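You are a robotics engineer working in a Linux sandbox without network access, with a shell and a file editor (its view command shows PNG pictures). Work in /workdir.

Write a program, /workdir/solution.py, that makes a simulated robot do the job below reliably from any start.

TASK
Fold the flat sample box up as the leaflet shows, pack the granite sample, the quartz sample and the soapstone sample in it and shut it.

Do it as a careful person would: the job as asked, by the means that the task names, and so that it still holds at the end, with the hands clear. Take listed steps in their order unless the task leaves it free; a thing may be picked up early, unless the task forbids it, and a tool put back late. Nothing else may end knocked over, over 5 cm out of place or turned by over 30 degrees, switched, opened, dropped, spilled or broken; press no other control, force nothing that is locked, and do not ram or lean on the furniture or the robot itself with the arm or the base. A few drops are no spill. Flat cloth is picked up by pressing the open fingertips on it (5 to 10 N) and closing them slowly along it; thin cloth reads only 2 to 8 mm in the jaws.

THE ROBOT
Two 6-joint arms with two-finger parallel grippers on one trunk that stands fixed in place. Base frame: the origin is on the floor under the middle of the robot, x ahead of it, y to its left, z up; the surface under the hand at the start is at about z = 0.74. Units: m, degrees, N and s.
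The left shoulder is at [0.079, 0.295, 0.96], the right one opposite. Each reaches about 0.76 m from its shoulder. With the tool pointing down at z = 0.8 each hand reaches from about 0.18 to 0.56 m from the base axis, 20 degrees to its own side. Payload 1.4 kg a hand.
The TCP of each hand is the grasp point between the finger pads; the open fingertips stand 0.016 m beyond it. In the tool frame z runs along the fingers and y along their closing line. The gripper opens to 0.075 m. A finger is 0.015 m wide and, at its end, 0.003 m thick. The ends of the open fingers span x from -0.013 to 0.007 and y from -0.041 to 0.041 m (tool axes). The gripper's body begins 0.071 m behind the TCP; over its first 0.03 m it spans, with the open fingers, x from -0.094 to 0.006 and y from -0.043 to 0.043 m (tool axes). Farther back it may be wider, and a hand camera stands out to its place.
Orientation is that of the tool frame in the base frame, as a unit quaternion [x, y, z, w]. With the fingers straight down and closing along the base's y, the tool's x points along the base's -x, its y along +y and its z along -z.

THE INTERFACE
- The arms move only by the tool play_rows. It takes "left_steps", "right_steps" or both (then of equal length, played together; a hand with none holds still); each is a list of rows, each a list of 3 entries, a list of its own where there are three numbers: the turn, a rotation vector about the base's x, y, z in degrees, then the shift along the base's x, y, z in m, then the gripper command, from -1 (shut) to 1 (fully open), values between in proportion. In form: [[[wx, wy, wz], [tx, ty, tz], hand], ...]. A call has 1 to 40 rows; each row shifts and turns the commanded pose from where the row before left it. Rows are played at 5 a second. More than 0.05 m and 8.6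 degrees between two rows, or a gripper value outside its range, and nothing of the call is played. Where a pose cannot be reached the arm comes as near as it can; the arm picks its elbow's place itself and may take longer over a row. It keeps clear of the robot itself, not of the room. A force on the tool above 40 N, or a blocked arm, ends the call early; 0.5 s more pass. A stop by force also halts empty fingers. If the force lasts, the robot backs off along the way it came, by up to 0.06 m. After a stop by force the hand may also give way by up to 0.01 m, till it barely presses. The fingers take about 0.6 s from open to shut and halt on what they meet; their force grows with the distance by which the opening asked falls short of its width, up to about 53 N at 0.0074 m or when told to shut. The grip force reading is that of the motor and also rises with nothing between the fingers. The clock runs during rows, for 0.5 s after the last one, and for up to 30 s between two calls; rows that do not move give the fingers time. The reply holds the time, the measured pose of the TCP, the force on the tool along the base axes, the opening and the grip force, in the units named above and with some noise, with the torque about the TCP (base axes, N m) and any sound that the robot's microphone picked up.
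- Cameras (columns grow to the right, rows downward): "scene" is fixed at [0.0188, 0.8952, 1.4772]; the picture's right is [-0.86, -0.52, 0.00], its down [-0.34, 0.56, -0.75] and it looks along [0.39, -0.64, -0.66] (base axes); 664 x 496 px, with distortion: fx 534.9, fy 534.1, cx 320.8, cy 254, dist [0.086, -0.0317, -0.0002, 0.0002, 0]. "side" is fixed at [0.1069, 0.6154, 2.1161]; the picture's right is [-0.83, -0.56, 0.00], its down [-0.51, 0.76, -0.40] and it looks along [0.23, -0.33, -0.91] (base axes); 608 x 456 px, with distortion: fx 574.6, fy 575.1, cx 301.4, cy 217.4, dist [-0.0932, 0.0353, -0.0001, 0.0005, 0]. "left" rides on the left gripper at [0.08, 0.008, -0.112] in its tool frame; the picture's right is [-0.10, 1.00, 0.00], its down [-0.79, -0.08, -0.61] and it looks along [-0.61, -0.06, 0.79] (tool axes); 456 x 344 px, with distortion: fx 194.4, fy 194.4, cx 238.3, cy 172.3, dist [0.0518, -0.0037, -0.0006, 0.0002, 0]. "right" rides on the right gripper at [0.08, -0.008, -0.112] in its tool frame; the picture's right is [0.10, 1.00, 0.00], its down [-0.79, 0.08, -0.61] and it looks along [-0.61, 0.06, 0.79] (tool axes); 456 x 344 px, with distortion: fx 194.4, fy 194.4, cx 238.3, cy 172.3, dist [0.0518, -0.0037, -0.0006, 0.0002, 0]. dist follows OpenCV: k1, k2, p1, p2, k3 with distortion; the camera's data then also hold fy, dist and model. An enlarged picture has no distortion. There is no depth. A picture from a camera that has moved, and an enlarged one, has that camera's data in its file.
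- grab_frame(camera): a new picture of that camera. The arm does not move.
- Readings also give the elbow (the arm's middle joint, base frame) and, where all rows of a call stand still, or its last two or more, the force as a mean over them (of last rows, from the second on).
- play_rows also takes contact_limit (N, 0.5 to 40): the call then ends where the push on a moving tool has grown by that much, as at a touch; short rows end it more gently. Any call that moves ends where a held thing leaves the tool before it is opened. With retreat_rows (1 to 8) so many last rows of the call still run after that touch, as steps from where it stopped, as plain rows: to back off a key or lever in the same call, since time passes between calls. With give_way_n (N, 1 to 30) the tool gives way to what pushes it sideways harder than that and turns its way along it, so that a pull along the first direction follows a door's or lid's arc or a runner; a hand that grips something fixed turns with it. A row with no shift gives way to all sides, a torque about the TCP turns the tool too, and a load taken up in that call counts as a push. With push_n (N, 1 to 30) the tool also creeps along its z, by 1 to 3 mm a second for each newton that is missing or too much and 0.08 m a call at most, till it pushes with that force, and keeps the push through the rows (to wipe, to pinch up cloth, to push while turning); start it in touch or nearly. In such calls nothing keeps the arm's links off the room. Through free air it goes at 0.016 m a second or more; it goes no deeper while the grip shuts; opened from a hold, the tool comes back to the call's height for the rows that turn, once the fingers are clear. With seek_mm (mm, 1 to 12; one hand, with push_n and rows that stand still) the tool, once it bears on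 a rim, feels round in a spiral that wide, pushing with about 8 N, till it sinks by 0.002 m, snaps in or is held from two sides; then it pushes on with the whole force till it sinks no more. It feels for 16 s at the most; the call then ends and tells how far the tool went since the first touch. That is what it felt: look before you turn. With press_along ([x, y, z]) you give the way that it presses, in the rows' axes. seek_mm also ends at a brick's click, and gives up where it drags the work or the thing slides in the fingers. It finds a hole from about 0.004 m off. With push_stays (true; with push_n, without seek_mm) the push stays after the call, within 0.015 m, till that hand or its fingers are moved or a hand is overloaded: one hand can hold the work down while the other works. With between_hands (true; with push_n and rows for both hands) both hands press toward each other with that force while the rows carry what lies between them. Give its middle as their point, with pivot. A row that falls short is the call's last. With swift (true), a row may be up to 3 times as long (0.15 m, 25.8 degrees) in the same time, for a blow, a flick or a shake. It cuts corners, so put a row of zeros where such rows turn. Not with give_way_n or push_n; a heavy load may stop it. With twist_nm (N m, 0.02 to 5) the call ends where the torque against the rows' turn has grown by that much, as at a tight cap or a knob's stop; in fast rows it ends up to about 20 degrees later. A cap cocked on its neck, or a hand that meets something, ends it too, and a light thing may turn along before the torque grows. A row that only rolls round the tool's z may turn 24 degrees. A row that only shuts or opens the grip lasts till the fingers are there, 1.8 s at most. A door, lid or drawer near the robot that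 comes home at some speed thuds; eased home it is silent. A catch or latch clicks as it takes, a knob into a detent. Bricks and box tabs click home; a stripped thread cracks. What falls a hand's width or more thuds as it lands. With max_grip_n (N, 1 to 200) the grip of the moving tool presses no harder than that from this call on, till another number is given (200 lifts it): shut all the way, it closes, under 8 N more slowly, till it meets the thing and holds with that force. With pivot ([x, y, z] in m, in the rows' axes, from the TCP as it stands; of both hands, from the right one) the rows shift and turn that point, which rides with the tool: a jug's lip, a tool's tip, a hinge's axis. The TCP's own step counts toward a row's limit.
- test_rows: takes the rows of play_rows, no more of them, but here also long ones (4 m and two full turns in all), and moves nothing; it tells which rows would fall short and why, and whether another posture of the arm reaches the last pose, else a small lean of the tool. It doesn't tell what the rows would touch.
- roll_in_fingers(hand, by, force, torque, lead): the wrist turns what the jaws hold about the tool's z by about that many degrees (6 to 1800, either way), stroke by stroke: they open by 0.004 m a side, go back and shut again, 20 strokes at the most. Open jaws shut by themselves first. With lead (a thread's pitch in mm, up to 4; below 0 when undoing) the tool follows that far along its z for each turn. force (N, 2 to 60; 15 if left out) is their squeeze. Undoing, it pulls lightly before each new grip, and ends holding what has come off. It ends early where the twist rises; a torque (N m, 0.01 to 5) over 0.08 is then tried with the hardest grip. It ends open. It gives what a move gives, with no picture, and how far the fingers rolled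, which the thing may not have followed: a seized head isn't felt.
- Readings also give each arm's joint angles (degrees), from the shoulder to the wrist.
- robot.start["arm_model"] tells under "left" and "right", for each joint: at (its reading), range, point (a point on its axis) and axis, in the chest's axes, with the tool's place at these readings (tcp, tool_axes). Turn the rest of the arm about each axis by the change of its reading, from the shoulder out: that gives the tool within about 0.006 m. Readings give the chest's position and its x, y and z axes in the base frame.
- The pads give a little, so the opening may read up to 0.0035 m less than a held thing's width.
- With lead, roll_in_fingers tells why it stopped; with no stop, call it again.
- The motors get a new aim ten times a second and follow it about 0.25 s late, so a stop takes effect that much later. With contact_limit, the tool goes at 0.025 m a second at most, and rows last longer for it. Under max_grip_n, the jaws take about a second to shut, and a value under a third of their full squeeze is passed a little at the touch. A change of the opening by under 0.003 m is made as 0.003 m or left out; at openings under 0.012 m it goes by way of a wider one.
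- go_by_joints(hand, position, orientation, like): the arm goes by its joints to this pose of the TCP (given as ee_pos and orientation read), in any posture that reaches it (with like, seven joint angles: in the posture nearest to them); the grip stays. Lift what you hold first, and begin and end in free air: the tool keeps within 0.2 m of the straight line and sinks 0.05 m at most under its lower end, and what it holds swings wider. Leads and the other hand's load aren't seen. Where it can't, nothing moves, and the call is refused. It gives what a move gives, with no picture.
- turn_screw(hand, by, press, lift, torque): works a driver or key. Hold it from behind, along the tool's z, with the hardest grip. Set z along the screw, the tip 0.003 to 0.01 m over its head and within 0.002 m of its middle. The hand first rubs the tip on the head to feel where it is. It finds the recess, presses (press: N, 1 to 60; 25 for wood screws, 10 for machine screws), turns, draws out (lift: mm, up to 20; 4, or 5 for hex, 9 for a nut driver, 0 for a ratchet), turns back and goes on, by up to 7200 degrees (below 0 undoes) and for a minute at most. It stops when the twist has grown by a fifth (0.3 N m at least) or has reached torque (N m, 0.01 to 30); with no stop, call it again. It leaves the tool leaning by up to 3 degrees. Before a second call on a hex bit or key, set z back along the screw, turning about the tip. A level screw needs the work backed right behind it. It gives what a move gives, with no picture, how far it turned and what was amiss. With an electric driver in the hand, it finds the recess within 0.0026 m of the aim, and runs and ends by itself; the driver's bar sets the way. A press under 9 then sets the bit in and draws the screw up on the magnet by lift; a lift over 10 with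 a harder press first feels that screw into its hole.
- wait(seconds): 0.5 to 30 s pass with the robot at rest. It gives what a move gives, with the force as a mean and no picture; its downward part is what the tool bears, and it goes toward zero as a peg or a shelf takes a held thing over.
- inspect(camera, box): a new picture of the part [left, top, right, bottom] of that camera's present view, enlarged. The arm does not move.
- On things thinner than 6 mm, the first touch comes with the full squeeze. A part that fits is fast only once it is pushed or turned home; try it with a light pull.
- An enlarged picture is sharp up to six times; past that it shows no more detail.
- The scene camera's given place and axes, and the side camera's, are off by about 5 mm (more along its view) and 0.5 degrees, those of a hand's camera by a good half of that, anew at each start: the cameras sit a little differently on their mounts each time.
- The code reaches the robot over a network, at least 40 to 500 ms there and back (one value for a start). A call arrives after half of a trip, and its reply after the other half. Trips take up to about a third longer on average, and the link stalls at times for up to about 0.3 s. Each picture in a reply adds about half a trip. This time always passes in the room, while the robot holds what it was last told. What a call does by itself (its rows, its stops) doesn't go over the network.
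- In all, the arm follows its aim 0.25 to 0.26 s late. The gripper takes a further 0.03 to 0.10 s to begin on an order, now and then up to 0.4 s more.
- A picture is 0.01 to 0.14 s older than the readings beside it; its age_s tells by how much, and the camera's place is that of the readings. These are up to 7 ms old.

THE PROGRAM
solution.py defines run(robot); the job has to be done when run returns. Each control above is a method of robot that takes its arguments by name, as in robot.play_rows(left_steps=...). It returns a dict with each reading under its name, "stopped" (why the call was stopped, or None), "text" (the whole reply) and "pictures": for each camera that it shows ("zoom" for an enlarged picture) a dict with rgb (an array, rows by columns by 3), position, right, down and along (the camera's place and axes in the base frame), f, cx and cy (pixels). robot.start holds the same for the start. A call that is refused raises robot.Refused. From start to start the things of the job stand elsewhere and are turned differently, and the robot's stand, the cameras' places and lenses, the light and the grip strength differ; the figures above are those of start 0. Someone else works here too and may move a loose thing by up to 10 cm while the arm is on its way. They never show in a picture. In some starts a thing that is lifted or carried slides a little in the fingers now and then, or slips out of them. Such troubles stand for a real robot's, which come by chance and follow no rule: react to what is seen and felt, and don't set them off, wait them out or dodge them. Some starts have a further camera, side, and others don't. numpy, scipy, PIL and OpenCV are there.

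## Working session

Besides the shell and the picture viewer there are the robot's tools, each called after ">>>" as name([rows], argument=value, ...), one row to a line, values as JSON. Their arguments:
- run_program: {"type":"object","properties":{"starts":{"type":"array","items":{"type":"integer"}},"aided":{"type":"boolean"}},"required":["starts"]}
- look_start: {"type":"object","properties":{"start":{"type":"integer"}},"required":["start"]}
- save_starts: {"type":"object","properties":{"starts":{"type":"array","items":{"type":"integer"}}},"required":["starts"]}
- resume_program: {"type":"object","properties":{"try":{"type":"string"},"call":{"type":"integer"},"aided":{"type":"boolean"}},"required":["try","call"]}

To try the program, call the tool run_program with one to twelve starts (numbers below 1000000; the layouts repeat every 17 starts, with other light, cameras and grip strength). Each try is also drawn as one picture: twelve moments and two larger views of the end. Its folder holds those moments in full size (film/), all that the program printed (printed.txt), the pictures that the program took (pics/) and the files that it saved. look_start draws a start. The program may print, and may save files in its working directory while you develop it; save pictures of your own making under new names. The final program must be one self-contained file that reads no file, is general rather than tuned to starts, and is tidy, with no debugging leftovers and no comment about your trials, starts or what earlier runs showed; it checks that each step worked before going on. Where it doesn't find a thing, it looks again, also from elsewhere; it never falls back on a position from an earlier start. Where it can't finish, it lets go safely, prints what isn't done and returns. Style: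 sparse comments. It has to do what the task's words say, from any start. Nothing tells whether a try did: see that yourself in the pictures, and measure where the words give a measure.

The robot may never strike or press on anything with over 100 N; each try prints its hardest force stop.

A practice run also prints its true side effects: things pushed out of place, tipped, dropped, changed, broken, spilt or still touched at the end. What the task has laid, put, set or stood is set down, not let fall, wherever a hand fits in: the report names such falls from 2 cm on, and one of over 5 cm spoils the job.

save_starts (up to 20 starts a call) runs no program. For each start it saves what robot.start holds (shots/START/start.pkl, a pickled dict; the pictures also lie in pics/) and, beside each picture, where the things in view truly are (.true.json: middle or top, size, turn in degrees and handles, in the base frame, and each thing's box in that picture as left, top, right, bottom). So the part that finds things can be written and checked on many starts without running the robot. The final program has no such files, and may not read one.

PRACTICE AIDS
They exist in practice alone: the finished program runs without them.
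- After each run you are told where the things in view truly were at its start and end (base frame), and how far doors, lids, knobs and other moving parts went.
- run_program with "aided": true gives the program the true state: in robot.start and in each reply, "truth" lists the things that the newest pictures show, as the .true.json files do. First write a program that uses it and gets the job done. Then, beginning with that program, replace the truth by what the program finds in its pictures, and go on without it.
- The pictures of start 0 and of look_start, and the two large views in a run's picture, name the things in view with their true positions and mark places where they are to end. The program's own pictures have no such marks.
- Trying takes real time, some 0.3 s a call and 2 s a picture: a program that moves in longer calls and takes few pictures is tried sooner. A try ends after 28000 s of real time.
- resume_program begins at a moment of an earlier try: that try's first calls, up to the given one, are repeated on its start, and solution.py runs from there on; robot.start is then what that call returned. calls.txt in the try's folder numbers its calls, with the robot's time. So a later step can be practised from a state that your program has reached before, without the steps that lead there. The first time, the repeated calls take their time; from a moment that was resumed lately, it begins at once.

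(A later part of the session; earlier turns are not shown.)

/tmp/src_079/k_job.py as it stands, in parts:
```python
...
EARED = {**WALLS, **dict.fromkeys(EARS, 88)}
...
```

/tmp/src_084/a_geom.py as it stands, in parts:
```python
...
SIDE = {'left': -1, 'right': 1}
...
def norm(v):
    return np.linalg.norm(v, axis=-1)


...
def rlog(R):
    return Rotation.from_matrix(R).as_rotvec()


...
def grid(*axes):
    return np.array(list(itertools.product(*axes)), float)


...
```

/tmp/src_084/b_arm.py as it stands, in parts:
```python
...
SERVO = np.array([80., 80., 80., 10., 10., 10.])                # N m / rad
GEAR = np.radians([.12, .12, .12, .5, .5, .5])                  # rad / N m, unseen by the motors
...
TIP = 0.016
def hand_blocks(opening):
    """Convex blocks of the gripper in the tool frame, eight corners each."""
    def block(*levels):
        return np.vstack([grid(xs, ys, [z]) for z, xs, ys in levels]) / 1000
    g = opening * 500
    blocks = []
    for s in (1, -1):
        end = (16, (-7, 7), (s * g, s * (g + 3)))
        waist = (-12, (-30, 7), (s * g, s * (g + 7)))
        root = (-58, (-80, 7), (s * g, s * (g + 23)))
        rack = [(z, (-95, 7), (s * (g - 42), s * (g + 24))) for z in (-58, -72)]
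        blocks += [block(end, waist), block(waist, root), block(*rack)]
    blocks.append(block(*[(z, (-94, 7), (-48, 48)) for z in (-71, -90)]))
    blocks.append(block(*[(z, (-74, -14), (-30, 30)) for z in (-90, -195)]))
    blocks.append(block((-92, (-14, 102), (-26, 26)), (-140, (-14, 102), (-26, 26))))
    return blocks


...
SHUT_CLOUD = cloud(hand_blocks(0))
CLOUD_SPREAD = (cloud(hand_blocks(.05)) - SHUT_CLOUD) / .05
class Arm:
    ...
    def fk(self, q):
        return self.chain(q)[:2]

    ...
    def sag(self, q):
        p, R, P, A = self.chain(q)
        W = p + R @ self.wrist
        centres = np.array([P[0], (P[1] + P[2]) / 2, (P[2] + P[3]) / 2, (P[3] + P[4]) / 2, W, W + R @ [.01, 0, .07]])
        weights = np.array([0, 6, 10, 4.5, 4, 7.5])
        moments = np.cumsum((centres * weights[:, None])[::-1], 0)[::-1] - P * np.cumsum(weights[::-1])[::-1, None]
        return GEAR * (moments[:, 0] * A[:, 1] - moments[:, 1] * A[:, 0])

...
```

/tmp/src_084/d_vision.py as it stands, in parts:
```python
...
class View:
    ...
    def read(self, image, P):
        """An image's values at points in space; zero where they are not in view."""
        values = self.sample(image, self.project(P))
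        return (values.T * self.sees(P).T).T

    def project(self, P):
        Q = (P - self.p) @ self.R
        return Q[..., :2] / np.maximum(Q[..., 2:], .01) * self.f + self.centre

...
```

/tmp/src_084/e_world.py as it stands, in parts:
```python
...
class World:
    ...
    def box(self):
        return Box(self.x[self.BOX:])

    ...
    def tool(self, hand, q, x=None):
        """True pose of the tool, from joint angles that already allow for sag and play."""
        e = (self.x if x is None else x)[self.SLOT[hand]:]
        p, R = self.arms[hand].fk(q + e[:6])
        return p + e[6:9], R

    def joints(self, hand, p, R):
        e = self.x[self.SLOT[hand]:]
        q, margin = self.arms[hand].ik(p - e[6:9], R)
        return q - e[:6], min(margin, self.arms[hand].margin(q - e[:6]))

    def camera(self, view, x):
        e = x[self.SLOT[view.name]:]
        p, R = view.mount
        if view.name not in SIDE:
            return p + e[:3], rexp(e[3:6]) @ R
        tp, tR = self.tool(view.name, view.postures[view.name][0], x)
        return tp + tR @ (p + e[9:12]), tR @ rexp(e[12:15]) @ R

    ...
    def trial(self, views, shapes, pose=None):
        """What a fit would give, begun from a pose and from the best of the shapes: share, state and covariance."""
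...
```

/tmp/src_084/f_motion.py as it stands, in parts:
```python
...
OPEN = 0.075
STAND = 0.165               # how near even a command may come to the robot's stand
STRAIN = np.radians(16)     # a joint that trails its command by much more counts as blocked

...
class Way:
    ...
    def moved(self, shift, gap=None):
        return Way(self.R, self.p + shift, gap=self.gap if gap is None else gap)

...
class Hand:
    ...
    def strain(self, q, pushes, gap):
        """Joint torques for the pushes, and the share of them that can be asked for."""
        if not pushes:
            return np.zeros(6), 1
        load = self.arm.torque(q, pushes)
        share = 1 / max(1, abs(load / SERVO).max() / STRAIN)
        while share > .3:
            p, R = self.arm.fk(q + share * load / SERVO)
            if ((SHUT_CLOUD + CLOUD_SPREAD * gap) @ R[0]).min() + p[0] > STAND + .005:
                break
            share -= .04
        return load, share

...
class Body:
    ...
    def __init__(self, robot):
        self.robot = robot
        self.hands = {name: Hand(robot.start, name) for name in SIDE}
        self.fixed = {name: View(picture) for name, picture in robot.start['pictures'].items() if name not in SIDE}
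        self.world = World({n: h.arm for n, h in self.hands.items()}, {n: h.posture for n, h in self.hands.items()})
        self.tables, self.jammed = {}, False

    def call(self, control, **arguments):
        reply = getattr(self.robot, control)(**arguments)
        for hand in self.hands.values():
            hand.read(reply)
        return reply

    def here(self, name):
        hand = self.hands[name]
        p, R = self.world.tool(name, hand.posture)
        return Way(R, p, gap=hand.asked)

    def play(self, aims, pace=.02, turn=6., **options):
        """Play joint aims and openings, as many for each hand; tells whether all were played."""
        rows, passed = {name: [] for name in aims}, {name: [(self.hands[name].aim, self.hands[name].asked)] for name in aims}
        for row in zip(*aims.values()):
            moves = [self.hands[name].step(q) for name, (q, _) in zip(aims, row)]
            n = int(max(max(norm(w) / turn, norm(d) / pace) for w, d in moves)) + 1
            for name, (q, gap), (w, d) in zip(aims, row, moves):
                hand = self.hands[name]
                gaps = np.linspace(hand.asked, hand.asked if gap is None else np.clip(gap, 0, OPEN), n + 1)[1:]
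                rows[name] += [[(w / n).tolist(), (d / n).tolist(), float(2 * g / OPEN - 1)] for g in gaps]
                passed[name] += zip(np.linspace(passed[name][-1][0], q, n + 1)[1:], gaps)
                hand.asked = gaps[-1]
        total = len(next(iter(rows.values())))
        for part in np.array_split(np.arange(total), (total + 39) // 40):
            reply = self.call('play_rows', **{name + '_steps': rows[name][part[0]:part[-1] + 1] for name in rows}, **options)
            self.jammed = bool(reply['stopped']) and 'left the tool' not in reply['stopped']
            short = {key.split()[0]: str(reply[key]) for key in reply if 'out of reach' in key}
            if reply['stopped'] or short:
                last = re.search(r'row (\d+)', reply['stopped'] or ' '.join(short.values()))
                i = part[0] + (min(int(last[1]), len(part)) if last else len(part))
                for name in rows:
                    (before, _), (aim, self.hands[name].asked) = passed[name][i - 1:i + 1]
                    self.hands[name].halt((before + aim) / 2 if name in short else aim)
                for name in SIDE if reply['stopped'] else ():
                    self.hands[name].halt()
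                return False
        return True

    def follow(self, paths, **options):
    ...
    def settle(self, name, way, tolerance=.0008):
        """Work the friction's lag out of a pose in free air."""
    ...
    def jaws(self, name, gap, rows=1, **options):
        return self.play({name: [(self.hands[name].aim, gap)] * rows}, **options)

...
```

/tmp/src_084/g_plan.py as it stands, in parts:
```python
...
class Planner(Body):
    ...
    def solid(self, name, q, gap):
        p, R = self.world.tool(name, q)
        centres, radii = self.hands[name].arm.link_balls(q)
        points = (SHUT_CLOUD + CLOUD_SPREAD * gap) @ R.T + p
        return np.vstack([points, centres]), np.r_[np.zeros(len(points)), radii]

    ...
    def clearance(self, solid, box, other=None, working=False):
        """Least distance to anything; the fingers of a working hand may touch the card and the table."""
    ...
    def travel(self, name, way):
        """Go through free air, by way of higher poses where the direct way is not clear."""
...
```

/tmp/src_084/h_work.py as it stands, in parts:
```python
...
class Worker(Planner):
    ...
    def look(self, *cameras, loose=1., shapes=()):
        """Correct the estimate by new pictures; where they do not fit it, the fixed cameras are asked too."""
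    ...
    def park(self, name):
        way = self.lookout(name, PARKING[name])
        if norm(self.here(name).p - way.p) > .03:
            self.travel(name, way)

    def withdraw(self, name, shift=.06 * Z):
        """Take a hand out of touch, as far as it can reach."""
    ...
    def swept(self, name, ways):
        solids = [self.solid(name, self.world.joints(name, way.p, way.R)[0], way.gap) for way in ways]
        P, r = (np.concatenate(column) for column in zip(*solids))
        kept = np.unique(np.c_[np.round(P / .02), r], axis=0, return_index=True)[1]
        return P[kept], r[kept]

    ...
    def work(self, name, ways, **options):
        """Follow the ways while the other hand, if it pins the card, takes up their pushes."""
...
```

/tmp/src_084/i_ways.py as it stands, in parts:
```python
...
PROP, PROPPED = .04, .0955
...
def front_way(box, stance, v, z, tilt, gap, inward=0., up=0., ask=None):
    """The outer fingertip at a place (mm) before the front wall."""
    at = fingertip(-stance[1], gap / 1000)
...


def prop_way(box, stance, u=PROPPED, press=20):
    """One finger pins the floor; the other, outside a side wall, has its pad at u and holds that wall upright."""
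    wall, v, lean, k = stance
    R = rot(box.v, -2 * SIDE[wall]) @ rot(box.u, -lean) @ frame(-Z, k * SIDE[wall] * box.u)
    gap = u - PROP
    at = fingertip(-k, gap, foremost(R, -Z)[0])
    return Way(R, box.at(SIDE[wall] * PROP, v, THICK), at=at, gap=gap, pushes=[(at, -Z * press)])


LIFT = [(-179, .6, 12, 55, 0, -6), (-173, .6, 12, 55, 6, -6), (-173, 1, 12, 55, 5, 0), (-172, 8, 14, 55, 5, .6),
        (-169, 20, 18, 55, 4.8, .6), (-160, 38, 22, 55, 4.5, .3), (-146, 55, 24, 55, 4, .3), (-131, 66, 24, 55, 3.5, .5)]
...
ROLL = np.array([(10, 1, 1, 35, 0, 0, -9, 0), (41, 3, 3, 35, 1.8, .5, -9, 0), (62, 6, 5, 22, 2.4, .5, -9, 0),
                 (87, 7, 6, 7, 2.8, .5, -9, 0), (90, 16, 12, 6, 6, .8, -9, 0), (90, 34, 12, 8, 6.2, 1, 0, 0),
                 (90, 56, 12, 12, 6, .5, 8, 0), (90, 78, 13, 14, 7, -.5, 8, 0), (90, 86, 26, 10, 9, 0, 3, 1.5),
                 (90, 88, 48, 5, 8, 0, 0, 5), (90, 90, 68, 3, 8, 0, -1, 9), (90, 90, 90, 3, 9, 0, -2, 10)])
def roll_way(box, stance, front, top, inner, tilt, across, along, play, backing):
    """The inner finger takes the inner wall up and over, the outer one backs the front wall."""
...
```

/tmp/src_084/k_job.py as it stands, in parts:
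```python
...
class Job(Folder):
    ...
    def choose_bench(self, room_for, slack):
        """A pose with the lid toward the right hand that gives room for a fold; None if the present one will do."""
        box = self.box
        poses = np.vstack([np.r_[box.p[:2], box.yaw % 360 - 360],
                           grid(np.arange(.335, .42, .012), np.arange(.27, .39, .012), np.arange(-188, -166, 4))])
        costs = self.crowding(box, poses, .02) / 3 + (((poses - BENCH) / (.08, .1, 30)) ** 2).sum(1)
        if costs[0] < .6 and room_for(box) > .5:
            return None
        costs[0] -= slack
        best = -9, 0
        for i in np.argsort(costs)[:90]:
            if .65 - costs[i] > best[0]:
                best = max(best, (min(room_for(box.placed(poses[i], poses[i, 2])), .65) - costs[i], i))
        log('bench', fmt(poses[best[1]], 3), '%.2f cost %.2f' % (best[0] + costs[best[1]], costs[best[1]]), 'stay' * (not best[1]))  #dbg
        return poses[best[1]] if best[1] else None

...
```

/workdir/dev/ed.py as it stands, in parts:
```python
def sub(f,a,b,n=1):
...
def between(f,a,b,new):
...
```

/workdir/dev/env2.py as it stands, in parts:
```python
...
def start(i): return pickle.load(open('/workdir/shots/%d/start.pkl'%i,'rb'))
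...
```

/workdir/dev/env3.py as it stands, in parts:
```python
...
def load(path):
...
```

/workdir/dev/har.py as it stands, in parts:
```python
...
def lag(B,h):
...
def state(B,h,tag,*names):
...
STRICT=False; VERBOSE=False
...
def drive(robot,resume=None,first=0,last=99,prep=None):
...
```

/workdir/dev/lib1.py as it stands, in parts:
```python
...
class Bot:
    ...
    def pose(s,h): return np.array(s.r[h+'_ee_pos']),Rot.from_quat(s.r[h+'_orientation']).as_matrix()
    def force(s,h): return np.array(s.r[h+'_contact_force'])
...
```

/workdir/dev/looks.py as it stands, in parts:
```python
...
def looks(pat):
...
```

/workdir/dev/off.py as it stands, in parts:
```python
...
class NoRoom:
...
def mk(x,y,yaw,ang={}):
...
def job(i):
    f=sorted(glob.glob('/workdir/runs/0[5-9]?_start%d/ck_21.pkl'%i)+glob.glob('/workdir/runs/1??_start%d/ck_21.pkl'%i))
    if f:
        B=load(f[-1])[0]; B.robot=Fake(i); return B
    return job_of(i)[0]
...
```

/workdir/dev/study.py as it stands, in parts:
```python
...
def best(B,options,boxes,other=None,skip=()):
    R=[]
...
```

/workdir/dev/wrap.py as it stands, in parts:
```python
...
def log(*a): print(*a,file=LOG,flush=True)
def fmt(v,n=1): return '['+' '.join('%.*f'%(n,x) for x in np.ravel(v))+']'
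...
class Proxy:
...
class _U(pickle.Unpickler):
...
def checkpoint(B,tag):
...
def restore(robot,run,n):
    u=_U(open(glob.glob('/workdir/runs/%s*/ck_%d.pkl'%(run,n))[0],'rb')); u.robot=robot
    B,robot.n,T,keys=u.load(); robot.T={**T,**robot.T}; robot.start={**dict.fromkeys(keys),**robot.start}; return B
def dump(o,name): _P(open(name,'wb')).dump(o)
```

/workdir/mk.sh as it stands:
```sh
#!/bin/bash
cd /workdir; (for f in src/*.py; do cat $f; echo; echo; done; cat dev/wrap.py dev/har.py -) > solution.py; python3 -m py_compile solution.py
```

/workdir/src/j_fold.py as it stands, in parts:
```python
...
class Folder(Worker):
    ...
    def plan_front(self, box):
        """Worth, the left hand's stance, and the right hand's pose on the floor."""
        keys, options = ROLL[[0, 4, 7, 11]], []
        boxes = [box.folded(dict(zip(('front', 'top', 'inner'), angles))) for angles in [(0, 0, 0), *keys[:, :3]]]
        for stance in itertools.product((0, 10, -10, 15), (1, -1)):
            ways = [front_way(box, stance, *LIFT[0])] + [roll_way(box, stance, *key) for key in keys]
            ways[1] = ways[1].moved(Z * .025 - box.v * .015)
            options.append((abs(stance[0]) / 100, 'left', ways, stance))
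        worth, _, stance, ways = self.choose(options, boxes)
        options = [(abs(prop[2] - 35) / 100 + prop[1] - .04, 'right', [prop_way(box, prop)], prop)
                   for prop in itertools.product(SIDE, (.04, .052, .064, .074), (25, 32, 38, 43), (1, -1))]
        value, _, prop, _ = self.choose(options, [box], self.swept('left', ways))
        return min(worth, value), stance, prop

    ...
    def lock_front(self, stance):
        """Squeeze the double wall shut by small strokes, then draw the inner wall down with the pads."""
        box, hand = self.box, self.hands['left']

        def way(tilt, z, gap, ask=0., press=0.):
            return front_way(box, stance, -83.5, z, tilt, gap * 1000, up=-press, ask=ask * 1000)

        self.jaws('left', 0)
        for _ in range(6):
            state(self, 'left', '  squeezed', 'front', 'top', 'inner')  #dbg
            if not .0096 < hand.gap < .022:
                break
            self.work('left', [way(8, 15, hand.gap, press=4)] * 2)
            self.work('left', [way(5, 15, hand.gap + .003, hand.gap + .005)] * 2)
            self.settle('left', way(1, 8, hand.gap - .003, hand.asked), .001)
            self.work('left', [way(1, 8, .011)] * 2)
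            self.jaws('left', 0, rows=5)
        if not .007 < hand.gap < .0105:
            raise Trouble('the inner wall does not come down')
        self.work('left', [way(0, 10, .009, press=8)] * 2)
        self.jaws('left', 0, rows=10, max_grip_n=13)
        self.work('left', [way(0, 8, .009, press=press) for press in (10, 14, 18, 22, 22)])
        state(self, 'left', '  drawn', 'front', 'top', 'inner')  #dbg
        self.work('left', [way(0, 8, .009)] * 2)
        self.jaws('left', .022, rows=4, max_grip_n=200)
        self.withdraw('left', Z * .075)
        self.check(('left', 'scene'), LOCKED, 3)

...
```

View /tmp/a.png

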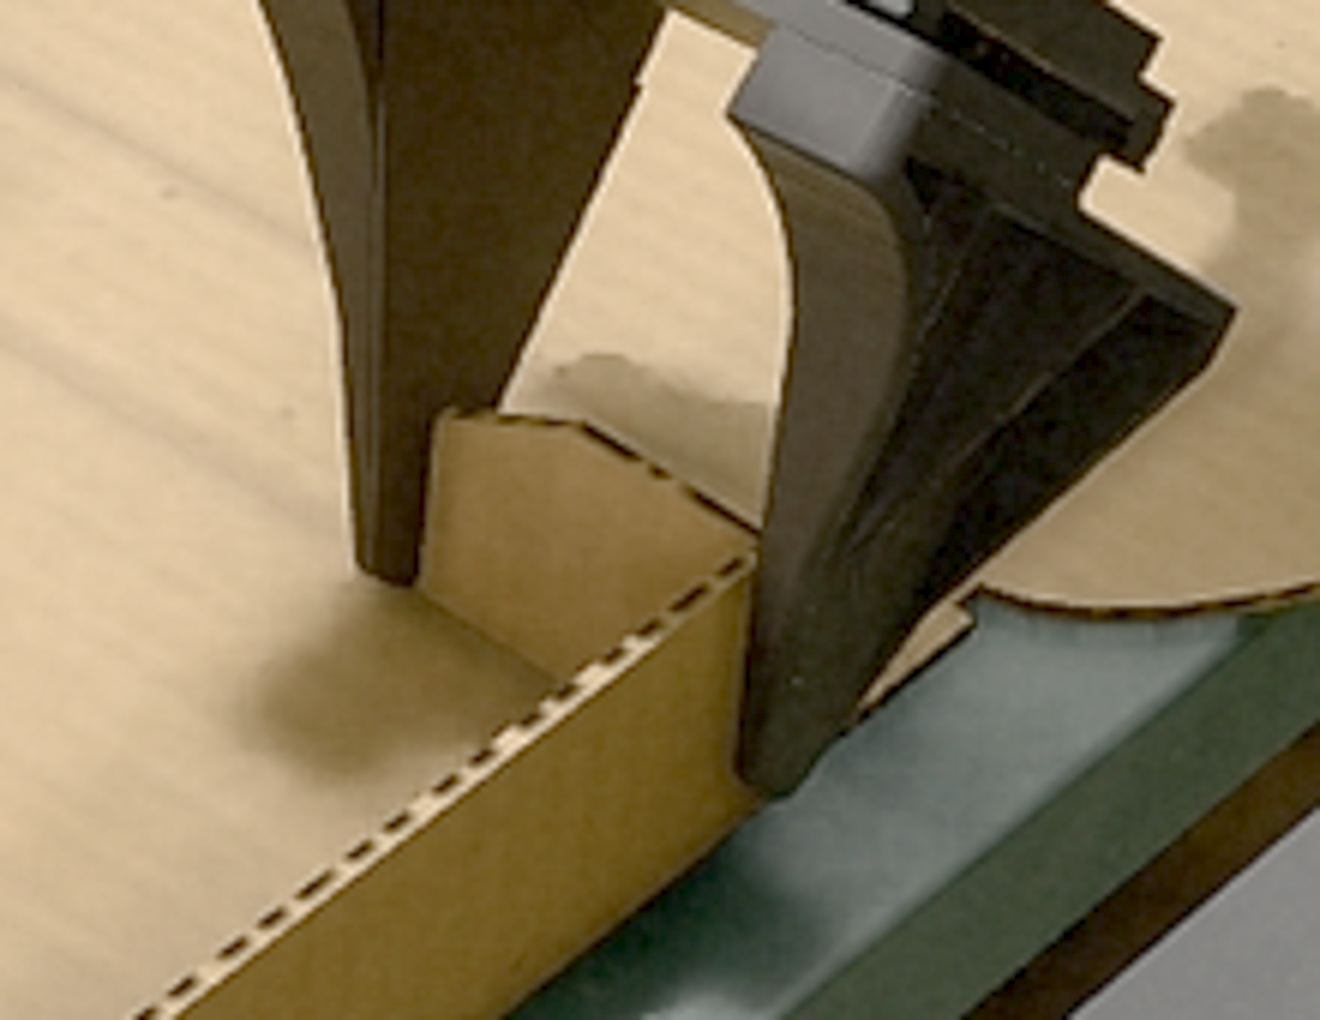

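```bash
cd /workdir && ./mk.sh <<'E'
def run(robot):
    global CUR,STRAIN
    robot=Proxy(robot); CUR=B=restore(robot,'084_start10',175)
    STRAIN=np.radians(30)
    B.park('left')
    H=B.hands['right']
    for stance in (('right',.064,43,1),('right',.05,32,1),('right',.05,20,1)):
        wide=PROP+OPEN
        if B.world.joints('right',prop_way(B.box,stance,wide).p,prop_way(B.box,stance,wide).R)[1]<0: continue
        B.travel('right', prop_way(B.box, stance, wide).moved(Z * .055)); B.look('right'); box=B.box
        way=prop_way(box,stance,wide); B.settle('right', way.moved(Z * .008), .0015)
        log(stance,'trim',fmt(np.degrees(H.trim)),'want',fmt((way.tip-box.p)@box.R*1000))
        for f in (0,2,5,8,11,14,16,18,20,22,24,26,28,30,33):
            ok=B.follow({'right':[prop_way(box,stance,wide,f)]*2},pace=.01)
            p0,R0=B.world.tool('right',H.q+H.arm.sag(H.q))
            log(f,ok,lag(B,'right'),fmt(np.degrees(H.aim-H.q),1),'F',fmt(H.force@box.R,0),'est',fmt((B.here('right').tip-box.p)@box.R*1000),'raw',fmt((p0+R0[:,2]*TIP-box.p)@box.R*1000),'sag',fmt(H.arm.sag(H.q)/GEAR))
            if not ok: break
        B.follow({'right':[way.moved(0*Z)]}); B.withdraw('right')
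E
```

```text
(no output)
```

>>> resume_program(try="084_start10", call=175, aided=true)

```text
start 10: the program ran to its end; ended at 403 s after 16 calls; force stops 0; side effects: none; picture: runs/085_start10/film.png
truly, at the start (base frame, m): flat sample box middle [0.441, 0.18, 0.741], turned -87.0 degrees; granite sample middle [0.319, -0.104, 0.764], turned -1.0 degrees; flat sample box inside top [0.443, 0.181, 0.743], turned -87.0 degrees; quartz sample middle [0.397, -0.108, 0.764], turned -6.0 degrees; soapstone sample middle [0.475, -0.112, 0.764], turned -2.0 degrees; flat sample box wall top middle [0.313, 0.174, 0.741], turned to -0.0 degrees (shut 90.0, open 0.0); flat sample box inner wall middle [0.289, 0.173, 0.741], turned to 0.0 degrees (shut 90.0, open 0.0); flat sample box front wall middle [0.338, 0.176, 0.741], turned to -0.0 degrees (shut 90.0, open 0.0); flat sample box right front ear middle [0.342, 0.058, 0.741], turned to -0.0 degrees (shut 90.0, open 0.0); flat sample box left front ear middle [0.33, 0.293, 0.741], turned to -0.0 degrees (shut 90.0, open 0.0); flat sample box right side middle [0.447, 0.062, 0.741], turned to 0.0 degrees (shut 90.0, open 0.0); flat sample box left side middle [0.436, 0.299, 0.741], turned to 0.0 degrees (shut 90.0, open 0.0); flat sample box back wall middle [0.544, 0.185, 0.741], turned to -0.0 degrees (shut 90.0, open 0.0); flat sample box right back ear middle [0.549, 0.068, 0.741], turned to 0.0 degrees (shut 90.0, open 0.0); stone sample board middle [0.397, -0.108, 0.747], turned -3.0 degrees; flat sample box left back ear middle [0.538, 0.303, 0.741], turned to 0.0 degrees (shut 90.0, open 0.0)
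truly, at the end (base frame, m): flat sample box middle [0.395, 0.318, 0.742], turned -178.0 degrees; granite sample middle [0.319, -0.104, 0.764], turned -1.0 degrees; flat sample box inside top [0.395, 0.316, 0.743], turned -178.0 degrees; quartz sample middle [0.397, -0.108, 0.764], turned -6.0 degrees; soapstone sample middle [0.475, -0.112, 0.764], turned -2.0 degrees; flat sample box right back ear middle [0.321, 0.237, 0.767], turned to 89.0 degrees (shut 90.0, open 0.0); flat sample box right side middle [0.295, 0.314, 0.763], turned to 78.5 degrees (shut 90.0, open 0.0); flat sample box back wall middle [0.399, 0.215, 0.742], turned to -0.0 degrees (shut 90.0, open 0.0); flat sample box right lid wing middle [0.294, 0.11, 0.742], turned to 0.1 degrees (shut 90.0, open 0.0); flat sample box lid middle [0.402, 0.117, 0.741], turned to 0.0 degrees (shut 90.0, open 0.0); flat sample box right front ear middle [0.318, 0.391, 0.768], turned to 95.6 degrees (shut 90.0, open 0.0); flat sample box left back ear middle [0.475, 0.241, 0.767], turned to 87.5 degrees (shut 90.0, open 0.0); flat sample box left side middle [0.496, 0.321, 0.763], turned to 78.6 degrees (shut 90.0, open 0.0); flat sample box front wall middle [0.392, 0.421, 0.741], turned to 0.0 degrees (shut 90.0, open 0.0); flat sample box left front ear middle [0.467, 0.4, 0.768], turned to 86.9 degrees (shut 90.0, open 0.0); flat sample box lid flap middle [0.406, 0.023, 0.742], turned to 0.1 degrees (shut 90.0, open 0.0)
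truly, parts that move: flat sample box wall top turns from 90 (shut) to 0 (open) degrees: -0 at the start, -0 to 3.2 on the way, 0.9 at the end; flat sample box inner wall turns from 90 (shut) to 0 (open) degrees: 0 at the start, 0 to 2.4 on the way, 1.1 at the end; flat sample box front wall turns from 90 (shut) to 0 (open) degrees: -0 at the start, -7.1 to 0.3 on the way, 0 at the end; flat sample box right front ear turns from 90 (shut) to 0 (open) degrees: -0 at the start, -15.1 to 167.6 on the way, 95.6 at the end; flat sample box left front ear turns from 90 (shut) to 0 (open) degrees: -0 at the start, -17.4 to 154.2 on the way, 86.9 at the end; flat sample box right side turns from 90 (shut) to 0 (open) degrees: 0 at the start, 0 to 141.6 on the way, 78.5 at the end; flat sample box left side turns from 90 (shut) to 0 (open) degrees: 0 at the start, 0 to 142.4 on the way, 78.6 at the end; flat sample box back wall turns from 90 (shut) to 0 (open) degrees: -0 at the start, -0.2 to 0.1 on the way, -0 at the end
```

```bash
cd /workdir && ./lg '' 220
```

```text
#### 085_start10
   relax #176 right [0.2 0.1 1.0 -2.2 -0.7 -0.2]
('right', 0.064, 43, 1) trim [-0.2 -1.0 1.7 0.0 -0.3 -0.1] want [77.3 58.9 9.1]
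0 True r lag 8mm 1deg q[0 0 1 -0 -0 -0] [0.1 0.4 0.7 -0.4 -0.5 -0.2] F [1 2 1] est [78.7 61.8 9.9] raw [80.5 60.2 9.9] sag [0.0 12.9 5.8 0.8 0.2 -0.0]
2 True r lag 27mm 4deg q[0 1 2 1 -0 0] [0.1 1.1 1.5 1.1 -0.3 0.3] F [3 6 4] est [78.3 61.5 9.1] raw [81.0 61.4 7.0] sag [0.0 12.9 5.8 0.8 0.2 -0.0]
5 True r lag 58mm 9deg q[0 3 2 4 -0 1] [0.0 2.7 2.3 3.7 -0.0 0.7] F [1 0 7] est [77.4 60.5 12.0] raw [81.2 62.3 6.0] sag [0.0 12.8 5.8 0.8 0.2 -0.0]
8 True r lag 85mm 13deg q[-0 4 3 6 0 1] [-0.0 4.1 3.1 5.7 0.2 1.2] F [-0 1 10] est [76.6 59.1 14.5] raw [81.5 63.0 4.8] sag [0.0 12.8 5.8 0.8 0.2 -0.0]
11 True r lag 110mm 18deg q[-0 6 4 8 0 2] [-0.0 5.6 3.7 7.7 0.5 1.7] F [-0 1 14] est [75.6 58.4 16.8] raw [81.6 64.2 3.4] sag [0.0 12.8 5.8 0.8 0.2 -0.0]
14 True r lag 135mm 22deg q[0 7 4 10 1 2] [0.0 7.3 3.9 10.1 0.8 1.9] F [-0 2 17] est [74.2 58.2 19.2] raw [81.3 65.7 2.3] sag [0.0 12.8 5.8 0.8 0.1 -0.0]
16 True r lag 152mm 25deg q[-0 8 5 11 1 2] [-0.0 8.2 4.5 11.2 1.0 2.2] F [2 3 20] est [74.1 57.2 21.3] raw [81.9 66.0 1.9] sag [0.0 12.8 5.7 0.8 0.1 -0.0]
   #189 play_rows STOP stopped in row 3 (right hand): the arm was blocked (hand on something outside) {}
18 False r lag 0mm 0deg q[0 0 0 0 0 0] [0.0 0.0 0.0 0.0 0.0 0.0] F [0 0 3] est [77.2 60.9 6.9] raw [79.4 60.2 6.2] sag [0.0 12.8 5.8 0.9 0.2 -0.0]
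```

```bash
cd /workdir && cat dev/env3.py dev/looks.py | head -60; cat > /tmp/t1.py <<'E'
exec(open('/workdir/dev/off.py').read())
B=job(5); B.room=NoRoom()
for (x,y,yaw) in ((.383,.318,-178),(.371,.366,-180),(.345,.366,-180),(.345,.366,-190),(.345,.366,-170)):
    box=mk(x,y,yaw,EARED); w,stance,prop=B.plan_front(box); print(x,y,yaw,'%.2f'%w,stance,prop)
    keys=ROLL[[0,4,7,11]]; ways=[front_way(box,stance,*LIFT[0])]+[roll_way(box,stance,*k) for k in keys]; other=B.swept('left',ways)
    for v in (.02,.03,.04,.05,.06):
        s=''
        for lean in (25,32,38,43):
            way=prop_way(box,('right',v,lean,1)); q,m=B.world.joints('right',way.p,way.R)
            s+=' | m%5.1f c%3.0f o%4.0f'%(m,1000*B.clearance(B.solid('right',q,way.gap),box,None,True),1000*B.clearance(B.solid('right',q,way.gap),box,other,True))
        print('  ',v,s,fmt(np.degrees(q),0))
E
OMP_NUM_THREADS=1 python3 /tmp/t1.py
```

```text
exec(open('/workdir/dev/env2.py').read())
exec(open('/workdir/dev/wrap.py').read())
log=print
def load(path):
    u=_U(open(path,'rb')); u.robot=None; return u.load()
def surveys(): return {int(f.split('start')[-1].split('/')[0]):f for f in sorted(glob.glob('/workdir/runs/*/survey.pkl'))}
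exec(open('/workdir/dev/off.py').read())
import sys
def fat(v):
    soft=cv2.GaussianBlur(v.rgb.astype(np.float32),(0,0),.6); v.light=np.log(soft.mean(2)+25); v.warmth=(soft[...,0]-soft[...,2])/(soft.sum(2)+120); return v
def looks(pat):
    for f in sorted(glob.glob('/workdir/runs/%s*/look_*.pkl'%pat),key=lambda f:(f.split('/')[3],int(f.split('_')[-1][:-4]))):
        arms,(x,cov),views,shapes,a,t=load(f); W=World.__new__(World); W.arms,W.x,W.cov=arms,x,cov
        yield f.split('/')[3][:3]+':'+f.split('_')[-1][:-4],W,[fat(v) for v in views],shapes,a,t
0.383 0.318 -178 0.90 (10, -1) ('right', 0.074, 38, 1)
   0.02  | m-57.4 c 29 o  29 | m-33.9 c 17 o  17 | m-15.4 c 14 o   9 | m  3.5 c 13 o  12 [61 80 35 29 67 -22]
   0.03  | m-50.0 c 29 o  29 | m-26.9 c 18 o  18 | m -8.7 c 14 o  12 | m  7.7 c  9 o   9 [61 75 44 25 67 -22]
   0.04  | m-42.7 c 30 o  30 | m-20.0 c 21 o  21 | m  2.6 c 14 o  14 | m 11.0 c 13 o  13 [60 72 50 22 66 -23]
   0.05  | m-35.5 c 30 o  30 | m-13.3 c 22 o  22 | m  7.1 c 20 o  20 | m 13.8 c 14 o  14 [59 69 56 19 66 -23]
   0.06  | m-28.5 c 32 o  32 | m -2.6 c 25 o  25 | m 10.5 c 27 o  27 | m 16.2 c 14 o  14 [59 67 61 17 66 -24]
0.371 0.366 -180 0.65 (15, -1) ('right', 0.074, 43, 1)
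   0.02  | m-92.0 c 38 o  38 | m-66.0 c 34 o  34 | m-45.4 c 25 o  25 | m-29.7 c 14 o  14 [65 90 14 38 70 -17]
   0.03  | m-83.7 c 38 o  38 | m-58.1 c 36 o  36 | m-37.9 c 25 o  25 | m-22.4 c 14 o  14 [64 90 14 38 70 -18]
   0.04  | m-75.5 c 39 o  39 | m-50.3 c 36 o  36 | m-30.5 c 26 o  26 | m-15.3 c 14 o  14 [64 90 14 39 70 -18]
   0.05  | m-67.4 c 39 o  39 | m-42.7 c 37 o  37 | m-23.2 c 26 o  26 | m -8.4 c 14 o  14 [63 90 14 39 70 -18]
   0.06  | m-59.5 c 40 o  40 | m-35.3 c 38 o  38 | m-16.1 c 26 o  26 | m  3.2 c 14 o  14 [63 80 35 28 69 -19]
0.345 0.366 -180 0.84 (10, -1) ('right', 0.074, 43, 1)
   0.02  | m-82.8 c 36 o  36 | m-56.8 c 30 o  30 | m-36.4 c 21 o  21 | m-20.8 c 10 o  10 [67 90 14 38 72 -16]
   0.03  | m-74.4 c 37 o  37 | m-48.9 c 31 o  31 | m-28.8 c 22 o  22 | m-13.5 c 11 o  11 [66 90 14 38 72 -16]
   0.04  | m-66.2 c 38 o  38 | m-41.2 c 32 o  32 | m-21.5 c 24 o  24 | m -2.1 c 13 o  13 [66 85 24 33 71 -16]
   0.05  | m-58.2 c 38 o  38 | m-33.6 c 33 o  33 | m-14.2 c 25 o  25 | m  4.7 c 14 o  14 [66 78 38 26 71 -17]
   0.06  | m-50.3 c 39 o  39 | m-26.1 c 35 o  35 | m -3.4 c 27 o  27 | m  8.9 c 14 o  14 [65 74 46 22 71 -17]
0.345 0.366 -190 0.33 (15, -1) ('right', 0.074, 43, 1)
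   0.02  | m-88.4 c 28 o  28 | m-61.0 c 33 o  33 | m-39.5 c 25 o  25 | m-23.2 c 12 o  12 [69 90 14 36 80 -6]
   0.03  | m-79.5 c 29 o  29 | m-52.6 c 33 o  33 | m-31.4 c 26 o  26 | m-15.3 c 12 o  12 [69 90 14 36 80 -6]
   0.04  | m-70.7 c 31 o  31 | m-44.2 c 34 o  34 | m-23.4 c 26 o  26 | m -4.9 c 13 o  13 [68 88 19 33 80 -7]
   0.05  | m-62.1 c 32 o  32 | m-36.0 c 34 o  34 | m-15.6 c 26 o  26 | m  4.3 c 14 o  14 [68 79 37 24 79 -7]
   0.06  | m-53.6 c 34 o  34 | m-28.0 c 34 o  34 | m -6.6 c 27 o  27 | m  8.8 c 14 o  14 [68 75 46 19 79 -7]
0.345 0.366 -170 0.72 (0, -1) ('right', 0.074, 43, 1)
   0.02  | m-80.2 c 32 o  32 | m-56.5 c 28 o  28 | m-37.7 c 19 o  19 | m-23.2 c 10 o  10 [65 90 14 42 64 -26]
   0.03  | m-72.8 c 34 o  34 | m-49.5 c 30 o  30 | m-31.1 c 22 o  22 | m-16.9 c 13 o  13 [64 90 14 42 64 -26]
   0.04  | m-65.5 c 36 o  36 | m-42.6 c 31 o  31 | m-24.5 c 25 o  25 | m-10.6 c 14 o  14 [64 90 14 42 64 -27]
   0.05  | m-58.3 c 38 o  38 | m-35.9 c 33 o  33 | m-18.2 c 26 o  26 | m  0.4 c 14 o  14 [63 82 29 35 63 -27]
   0.06  | m-51.3 c 40 o  40 | m-29.4 c 34 o  34 | m-12.0 c 26 o  26 | m  5.3 c 14 o  14 [62 78 39 30 63 -28]
```

```bash
cd /workdir && cat src/d_vision.py | sed -n 1,108p; ls runs/084_start5/look_2[5-9]* runs/084_start5/look_3*
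```

```text
# ---------------------------------------------------------------- pictures

class View:
    """An undistorted picture with its pinhole camera."""

    def __init__(self, picture):
        self.f, self.centre = picture['f'], np.array([picture['cx'], picture['cy']])
        self.p = np.array(picture['position'], float)
        self.R = Rotation.from_matrix(np.c_[picture['right'], picture['down'], picture['along']]).as_matrix()
        rgb = np.ascontiguousarray(picture['rgb'][..., :3])
        self.size = np.array(rgb.shape[1::-1])
        self.blind = np.zeros(rgb.shape[:2], np.uint8)
        if picture.get('dist') is not None:
            K = np.array([[self.f, 0, self.centre[0]], [0, self.f, self.centre[1]], [0, 0, 1]])
            lens = K.copy()
            lens[1, 1] = picture.get('fy', self.f)
            maps = cv2.initUndistortRectifyMap(lens, np.array(picture['dist']), None, K, tuple(self.size), cv2.CV_32FC1)
            rgb = cv2.remap(rgb, *maps, cv2.INTER_CUBIC, borderMode=cv2.BORDER_REPLICATE)
            self.blind = cv2.remap(self.blind, *maps, cv2.INTER_NEAREST, borderValue=1)
        self.rgb = rgb
        soft = cv2.GaussianBlur(rgb.astype(np.float32), (0, 0), .6)
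        self.light = np.log(soft.mean(2) + 25)
        self.warmth = (soft[..., 0] - soft[..., 2]) / (soft.sum(2) + 120)
        self.table = np.zeros(3)

    def colours(self, blur):
        """Brightness, redness and greenness, relative to the table's."""
        tone = np.log(cv2.GaussianBlur(self.rgb.astype(np.float32), (0, 0), blur) + 25)
        return (tone @ np.array([[1 / 3, 1, -.5], [1 / 3, 0, 1], [1 / 3, -1, -.5]]) - self.table).astype(np.float32)

    def cardness(self):
        return np.clip((self.colours(1)[..., 1] - .17) / .05, -1, 1) * (self.blind == 0)

    def stoneness(self):
        colours = self.colours(.8)
        return np.clip(np.minimum((.28 - colours[..., 1]) / .1, (off_table(colours) - .9) / .6), 0, 1)

    def read(self, image, P):
        """An image's values at points in space; zero where they are not in view."""
        values = self.sample(image, self.project(P))
        return (values.T * self.sees(P).T).T

    def project(self, P):
        Q = (P - self.p) @ self.R
        return Q[..., :2] / np.maximum(Q[..., 2:], .01) * self.f + self.centre

    def rays(self, uv):
        return unit(np.c_[(uv - self.centre) / self.f, np.ones(len(uv))]) @ self.R.T

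    def sample(self, image, uv):
        count = uv.size // 2
        flat = np.resize(uv.astype(np.float32), (count // 1000 + 1, 1000, 2))
        values = cv2.remap(image, flat, None, cv2.INTER_LINEAR, borderMode=cv2.BORDER_REPLICATE)
        return values.reshape(-1, *image.shape[2:])[:count].reshape(uv.shape[:-1] + image.shape[2:])

    def sees(self, P):
        uv = self.project(P)
        ok = ((P - self.p) @ self.R[:, 2] > .03) & (uv > 3).all(-1) & (uv < self.size - 4).all(-1)
        i = np.clip(uv, 0, self.size - 1).astype(int)
        return ok & (self.blind[i[..., 1], i[..., 0]] == 0)

    def cover(self, blocks, pad):
        for block in blocks:
            depth = (block - self.p) @ self.R[:, 2]
            if depth.max() > .02:
                hull = cv2.convexHull(np.clip(self.project(block), -9000, 9000).astype(np.int32))
                cv2.fillConvexPoly(self.blind, hull, 1)
                cv2.polylines(self.blind, [hull], True, 1, int(2 * pad * self.f / max(depth.mean(), .1)) + 1)

    def across(self, P, along, outward):
        """Picture normals of edges, and how a shift of their points shows along those."""
        uv = self.project(P)
        t = unit(self.project(P + along * 1e-4) - uv + 1e-9)
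        n = np.c_[t[:, 1], -t[:, 0]]
        Q = (P - self.p) @ self.R
        gain = np.c_[n, -(n * Q[:, :2]).sum(1) / Q[:, 2]] @ self.R.T * (self.f / Q[:, 2:])
        flip = np.where((gain * outward).sum(1) < 0, -1, 1)[:, None]
        return uv, n * flip, gain * flip


def off_table(colours):
    """Below 1 for the table's colour, in light or shade."""
    light, red, green = np.moveaxis(colours, -1, 0)
    return np.sqrt((red / .05) ** 2 + (green / .022) ** 2 + (np.maximum(np.maximum(light - .07, -.8 - light), 0) / .08) ** 2)


def peaks(response, offsets, reach):
    """Best peak of each row near offset zero: its place and strength."""
    j = (response[:, 1:-1] * np.exp(-.5 * (offsets[1:-1] / reach[:, None]) ** 2)).argmax(1) + 1
    i = np.arange(len(j))
    a, b, c = response[i, j - 1], response[i, j], response[i, j + 1]
    fine = np.clip((a - c) / np.minimum(a - 2 * b + c, -1e-6), -1, 1) / 2
    return offsets[j] + fine * (offsets[1] - offsets[0]), b


def finger_outline(hand, opening):
    """Silhouette of the gripper as its own camera sees it: points, directions, outward normals."""
    g, k = opening * 500, -SIDE[hand]
    lines = [((-.45, -k * 22, -71.5), (-.45, -k * 6, -71.5), (0, 0, 1))]
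    for s in (1, -1):
        lines += [((-14.75, s * g, 4), (-37.1, s * g, -30), (-1, 0, 1)),
                  ((7, s * (g + 1.44), 12), (7, s * (g + 4.86), -6), (0, s, 0)),
                  ((7, s * (g + 7.77), -18), (7, s * (g + 17.84), -42), (0, s, 0)),
                  ((4.25, s * (g + 1.2), 16), (4.25, s * (g + 1.8), 16), (0, 0, 1))]
    a, b, n = np.repeat(np.array(lines), 5, 0).transpose(1, 0, 2)
    return (a + (b - a) * np.tile(np.linspace(0, 1, 5), len(lines))[:, None]) / 1000, unit(b - a), n


runs/084_start5/look_276.pkl
runs/084_start5/look_292.pkl
runs/084_start5/look_308.pkl
runs/084_start5/look_361.pkl
runs/084_start5/look_378.pkl
runs/084_start5/look_38.pkl
```

```bash
cd /workdir && cat > /tmp/t2.py <<'E'
exec(open('/workdir/dev/looks.py').read())
for tag,W,views,shapes,a,t in looks('084_start5'):
    if tag.endswith(':276'): break
tr=W.trial(views,shapes); W.x,W.cov=tr[1:]
v=views[1]; v.p,v.R=W.camera(v,W.x); S=3
im=cv2.resize(((v.rgb/255.)**.6*255).astype(np.uint8),None,fx=S,fy=S,interpolation=cv2.INTER_CUBIC).copy()
def draw(P,col):
    uv=(v.project(P)+.5)*S
    for i in range(8):
        for b in (1,2,4):
            if not i&b: cv2.line(im,tuple(uv[i].astype(int)),tuple(uv[i|b].astype(int)),col,1,cv2.LINE_AA)
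for h in SIDE:
    q,gap=v.postures[h]; p,R=W.tool(h,q)
    draw(hand_blocks(gap)[-1]@R.T+p,(255,0,0))
    c=np.array([.08,-SIDE[h]*.008,-.112]); al=np.array([-.61,SIDE[h]*.06,.79]); ri=np.array([SIDE[h]*.1,1,0]); dn=np.cross(al,ri)
    draw((c+grid((-.014,.014),(-.014,.014),(-.026,0))@np.array([ri,dn,al]))@R.T+p,(0,255,0))
cv2.imwrite('/tmp/a.png',np.hstack([im[600:1150,100:800],im[50:600,1292:1992]])[...,::-1])
E
OMP_NUM_THREADS=1 python3 /tmp/t2.py
```

```text
(no output)
```

View /tmp/a.png

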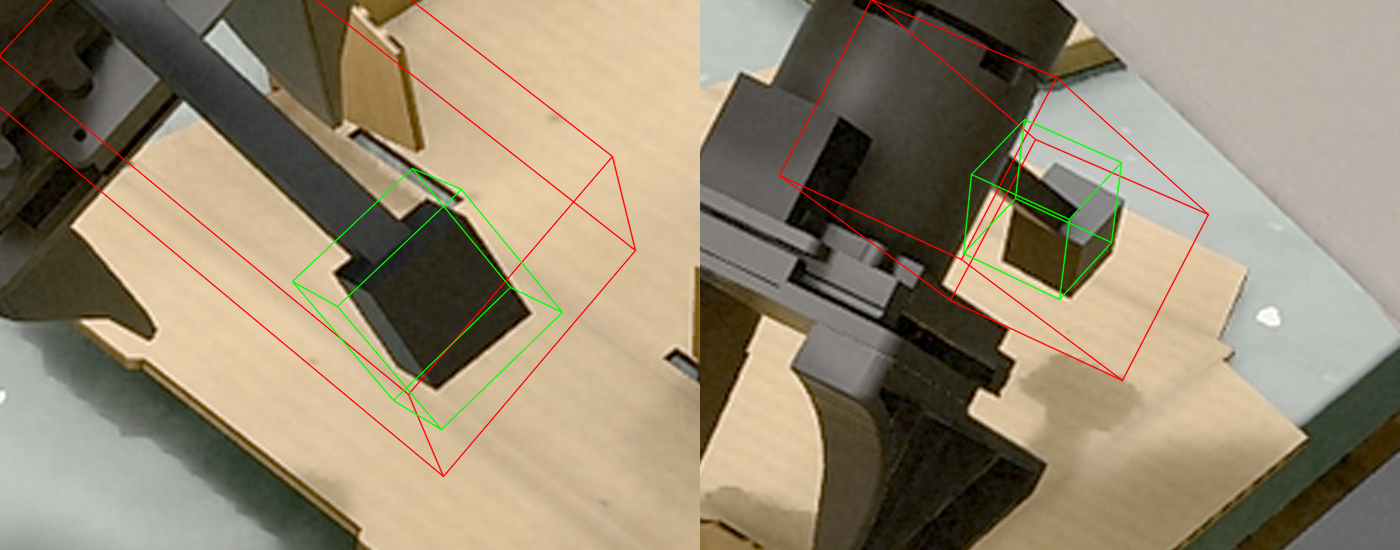

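```bash
cd /workdir && python3 - <<'E'
exec(open('/workdir/dev/ed.py').read())
sub('b_arm.py',"block((-92, (-14, 102), (-26, 26)), (-140, (-14, 102), (-26, 26)))","block((-102, (-14, 90), (-22, 22)), (-142, (-14, 112), (-22, 22)))")
sub('f_motion.py',"STRAIN = np.radians(16)     # a joint that trails its command by much more counts as blocked","STRAIN = np.radians(16), .135      # an arm that trails its command by much more, at a joint or the tool, counts as blocked")
between('f_motion.py',"        share = 1 / max(1, abs(load / SERVO).max() / STRAIN)","        return load, share","""        share, at = 1 / max(1, abs(load / SERVO).max() / STRAIN[0]), self.arm.fk(q)[0]
        while share > .3:
            p, R = self.arm.fk(q + share * load / SERVO)
            if norm(p - at) < STRAIN[1] and ((SHUT_CLOUD + CLOUD_SPREAD * gap) @ R[0]).min() + p[0] > STAND + .005:
                break
            share -= .04
""")
sub('f_motion.py',"        self.tables, self.jammed = {}, False","        self.tables, self.jammed, self.clicks = {}, False, 0")
sub('f_motion.py',"""            hand.read(reply)
        return reply
""","""            hand.read(reply)
        self.clicks += str(reply.get('heard')).count('click')
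        return reply
""")
sub('f_motion.py',"            self.jammed = bool(reply","            lag_log(self, rows, reply)  #dbg\n            self.jammed = bool(reply")
between('j_fold.py',"        options = [(abs(prop[2] - 35) / 100","        value, _, prop, _","""        options = [(abs(prop[2] - 38) / 150 + (prop[1] - .025) * 7, 'right', [prop_way(box, prop)], prop)
                   for prop in itertools.product(SIDE, (.025, .035, .045, .055), (32, 38, 44, 50), (1,))]
""")
sub('i_ways.py',"def prop_way(box, stance, u=PROPPED, press=20):","def prop_way(box, stance, u=PROPPED, press=17):")
between('j_fold.py',"        self.work('left', [way(0, 10, .009, press=8)] * 2)","        self.work('left', [way(0, 8, .009)] * 2)","""        for again in range(4):
            if again:
                self.work('left', [way(0, 8, .009)] * 2)
                self.jaws('left', .014, rows=4)
                self.settle('left', way(0, 17, .012, .014), .0015)
            self.jaws('left', 0, rows=10, max_grip_n=12)
            self.work('left', [way(0, 8, .009, press=press) for press in (10, 15, 20, 24, 28, 28, 28)])
            state(self, 'left', '  drawn', 'front', 'top', 'inner')  #dbg
            if self.clicks >= clicks + 2:
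                break
""")
sub('j_fold.py',"        box, hand = self.box, self.hands['left']\n\n        def way(","        box, hand, clicks = self.box, self.hands['left'], self.clicks\n\n        def way(")
sub('k_job.py',"        return poses[best[1]] if best[1] else None","        return poses[best[1]] if (abs(poses[best[1]] - poses[0]) > (.007, .007, 2.5)).any() else None")
E
cat >> dev/wrap.py <<'E'
def lag_log(B,rows,reply):
    for h in SIDE:
        H=B.hands[h]; p,R=H.arm.fk(H.aim); d=norm(p-H.pose[0]); a=np.degrees(norm(rlog(R@H.pose[1].T)))
        if not reply['stopped'] and d>.15 and d>LAGMAX[0]+.003 or not reply['stopped'] and a>27 and a>LAGMAX[1]+.5:
            LAGMAX[:]=np.maximum(LAGMAX,(d,a))
            if LAGS: log('   lagmax #%d'%B.robot.n,lag(B,h))
LAGMAX=np.zeros(2); LAGS=False
def auto(robot):
    import re
    for f in sorted(glob.glob('/workdir/runs/*/log.txt'))[::-1]:
        for m in re.finditer(r'== checkpoint .* call (\d+) t ([\d.]+)',open(f).read()):
            if abs(float(m[2])-robot.start['clock'])<.06:
                d=f.split('/')[-2]; B=load_(d,int(m[1]))
                if norm(B.hands['left'].pose[0]-robot.start['left_ee_pos'])<.002: log('resumed',d,m[1]); return d,int(m[1])
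def load_(run,n):
    u=_U(open(glob.glob('/workdir/runs/%s*/ck_%d.pkl'%(run,n))[0],'rb')); u.robot=None; return u.load()[0]
def after(B,name,tag=None):
    f=getattr(type(B),name)
    def g(s,*a,**k):
        r=f(s,*a,**k); s.args=a; checkpoint(s,tag or name); return r
    setattr(type(B),name,g)
E
python3 - <<'E'
s=open('/workdir/dev/har.py').read()
s=s.replace("robot.start={**dict.fromkeys(keys),**robot.start}; return B","robot.start={**dict.fromkeys(keys),**robot.start}; B.__dict__.setdefault('clicks',0); return B")
open('/workdir/dev/har.py','w').write(s)
s=open('/workdir/dev/off.py').read()
s=s.replace("runs/0[5-9]?_start%d","runs/0[5-9]?_start%d")
open('/workdir/dev/off.py','w').write(s)
E
cat > /tmp/t1.py <<'E'
exec(open('/workdir/dev/off.py').read())
for i in (5,4,2,15,16,3,8):
    B=job(i); t0=time.time()
    B.world.x[B.world.BOX:]=mk(.39,.33,-176,EARED).state
    b=B.choose_bench(lambda box:B.plan_front(box)[0],.15)
    box=B.box if b is None else mk(*b,EARED); print(i,b,B.plan_front(box),'%.0fs'%(time.time()-t0))
E
cat dev/env2.py | head -5; OMP_NUM_THREADS=1 python3 /tmp/t1.py
```

```text
import os,glob,pickle,json; os.chdir('/tmp')
exec(''.join(open(f).read() for f in sorted(glob.glob('/workdir/src/*.py'))))
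np.set_printoptions(precision=4,suppress=True,linewidth=200)
def fmt(v,n=1): return '['+' '.join('%.*f'%(n,x) for x in np.ravel(v))+']'
def start(i): return pickle.load(open('/workdir/shots/%d/start.pkl'%i,'rb'))
bench [0.359 0.366 -180.000] 0.61 cost 0.48 
5 [   0.359    0.366 -180.   ] (np.float64(0.610747294411923), (15, -1), ('right', 0.045, 50, 1)) 2s
bench [0.335 0.342 -184.000] 0.61 cost 0.46 
4 [   0.335    0.342 -184.   ] (np.float64(0.6134298347756737), (15, -1), ('right', 0.045, 44, 1)) 5s
bench [0.371 0.366 -180.000] 0.54 cost 0.27 
2 [   0.371    0.366 -180.   ] (np.float64(0.5413710993540128), (15, -1), ('right', 0.055, 50, 1)) 1s
bench [0.371 0.366 -180.000] 0.58 cost 0.26 
15 [   0.371    0.366 -180.   ] (0.5799999999999994, (15, -1), ('right', 0.045, 50, 1)) 1s
bench [0.359 0.366 -180.000] 0.65 cost 0.33 
16 [   0.359    0.366 -180.   ] (0.6499999999999995, (10, -1), ('right', 0.055, 44, 1)) 0s
bench [0.359 0.354 -176.000] 0.61 cost 0.32 
3 [   0.359    0.354 -176.   ] (np.float64(0.6085417531217588), (10, -1), ('right', 0.045, 50, 1)) 2s
8 None (0.7199999999999995, (10, -1), ('right', 0.045, 44, 1)) 0s
```

```bash
cd /workdir && ./mk.sh <<'E'
SAVE=True; STRICT=True; LAGS=True; TRACE={'lift_front'}
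def prep(B): after(B,'roll_front')
def run(robot): drive(robot,auto(robot),3,3,prep)
E
```

```text
(no output)
```

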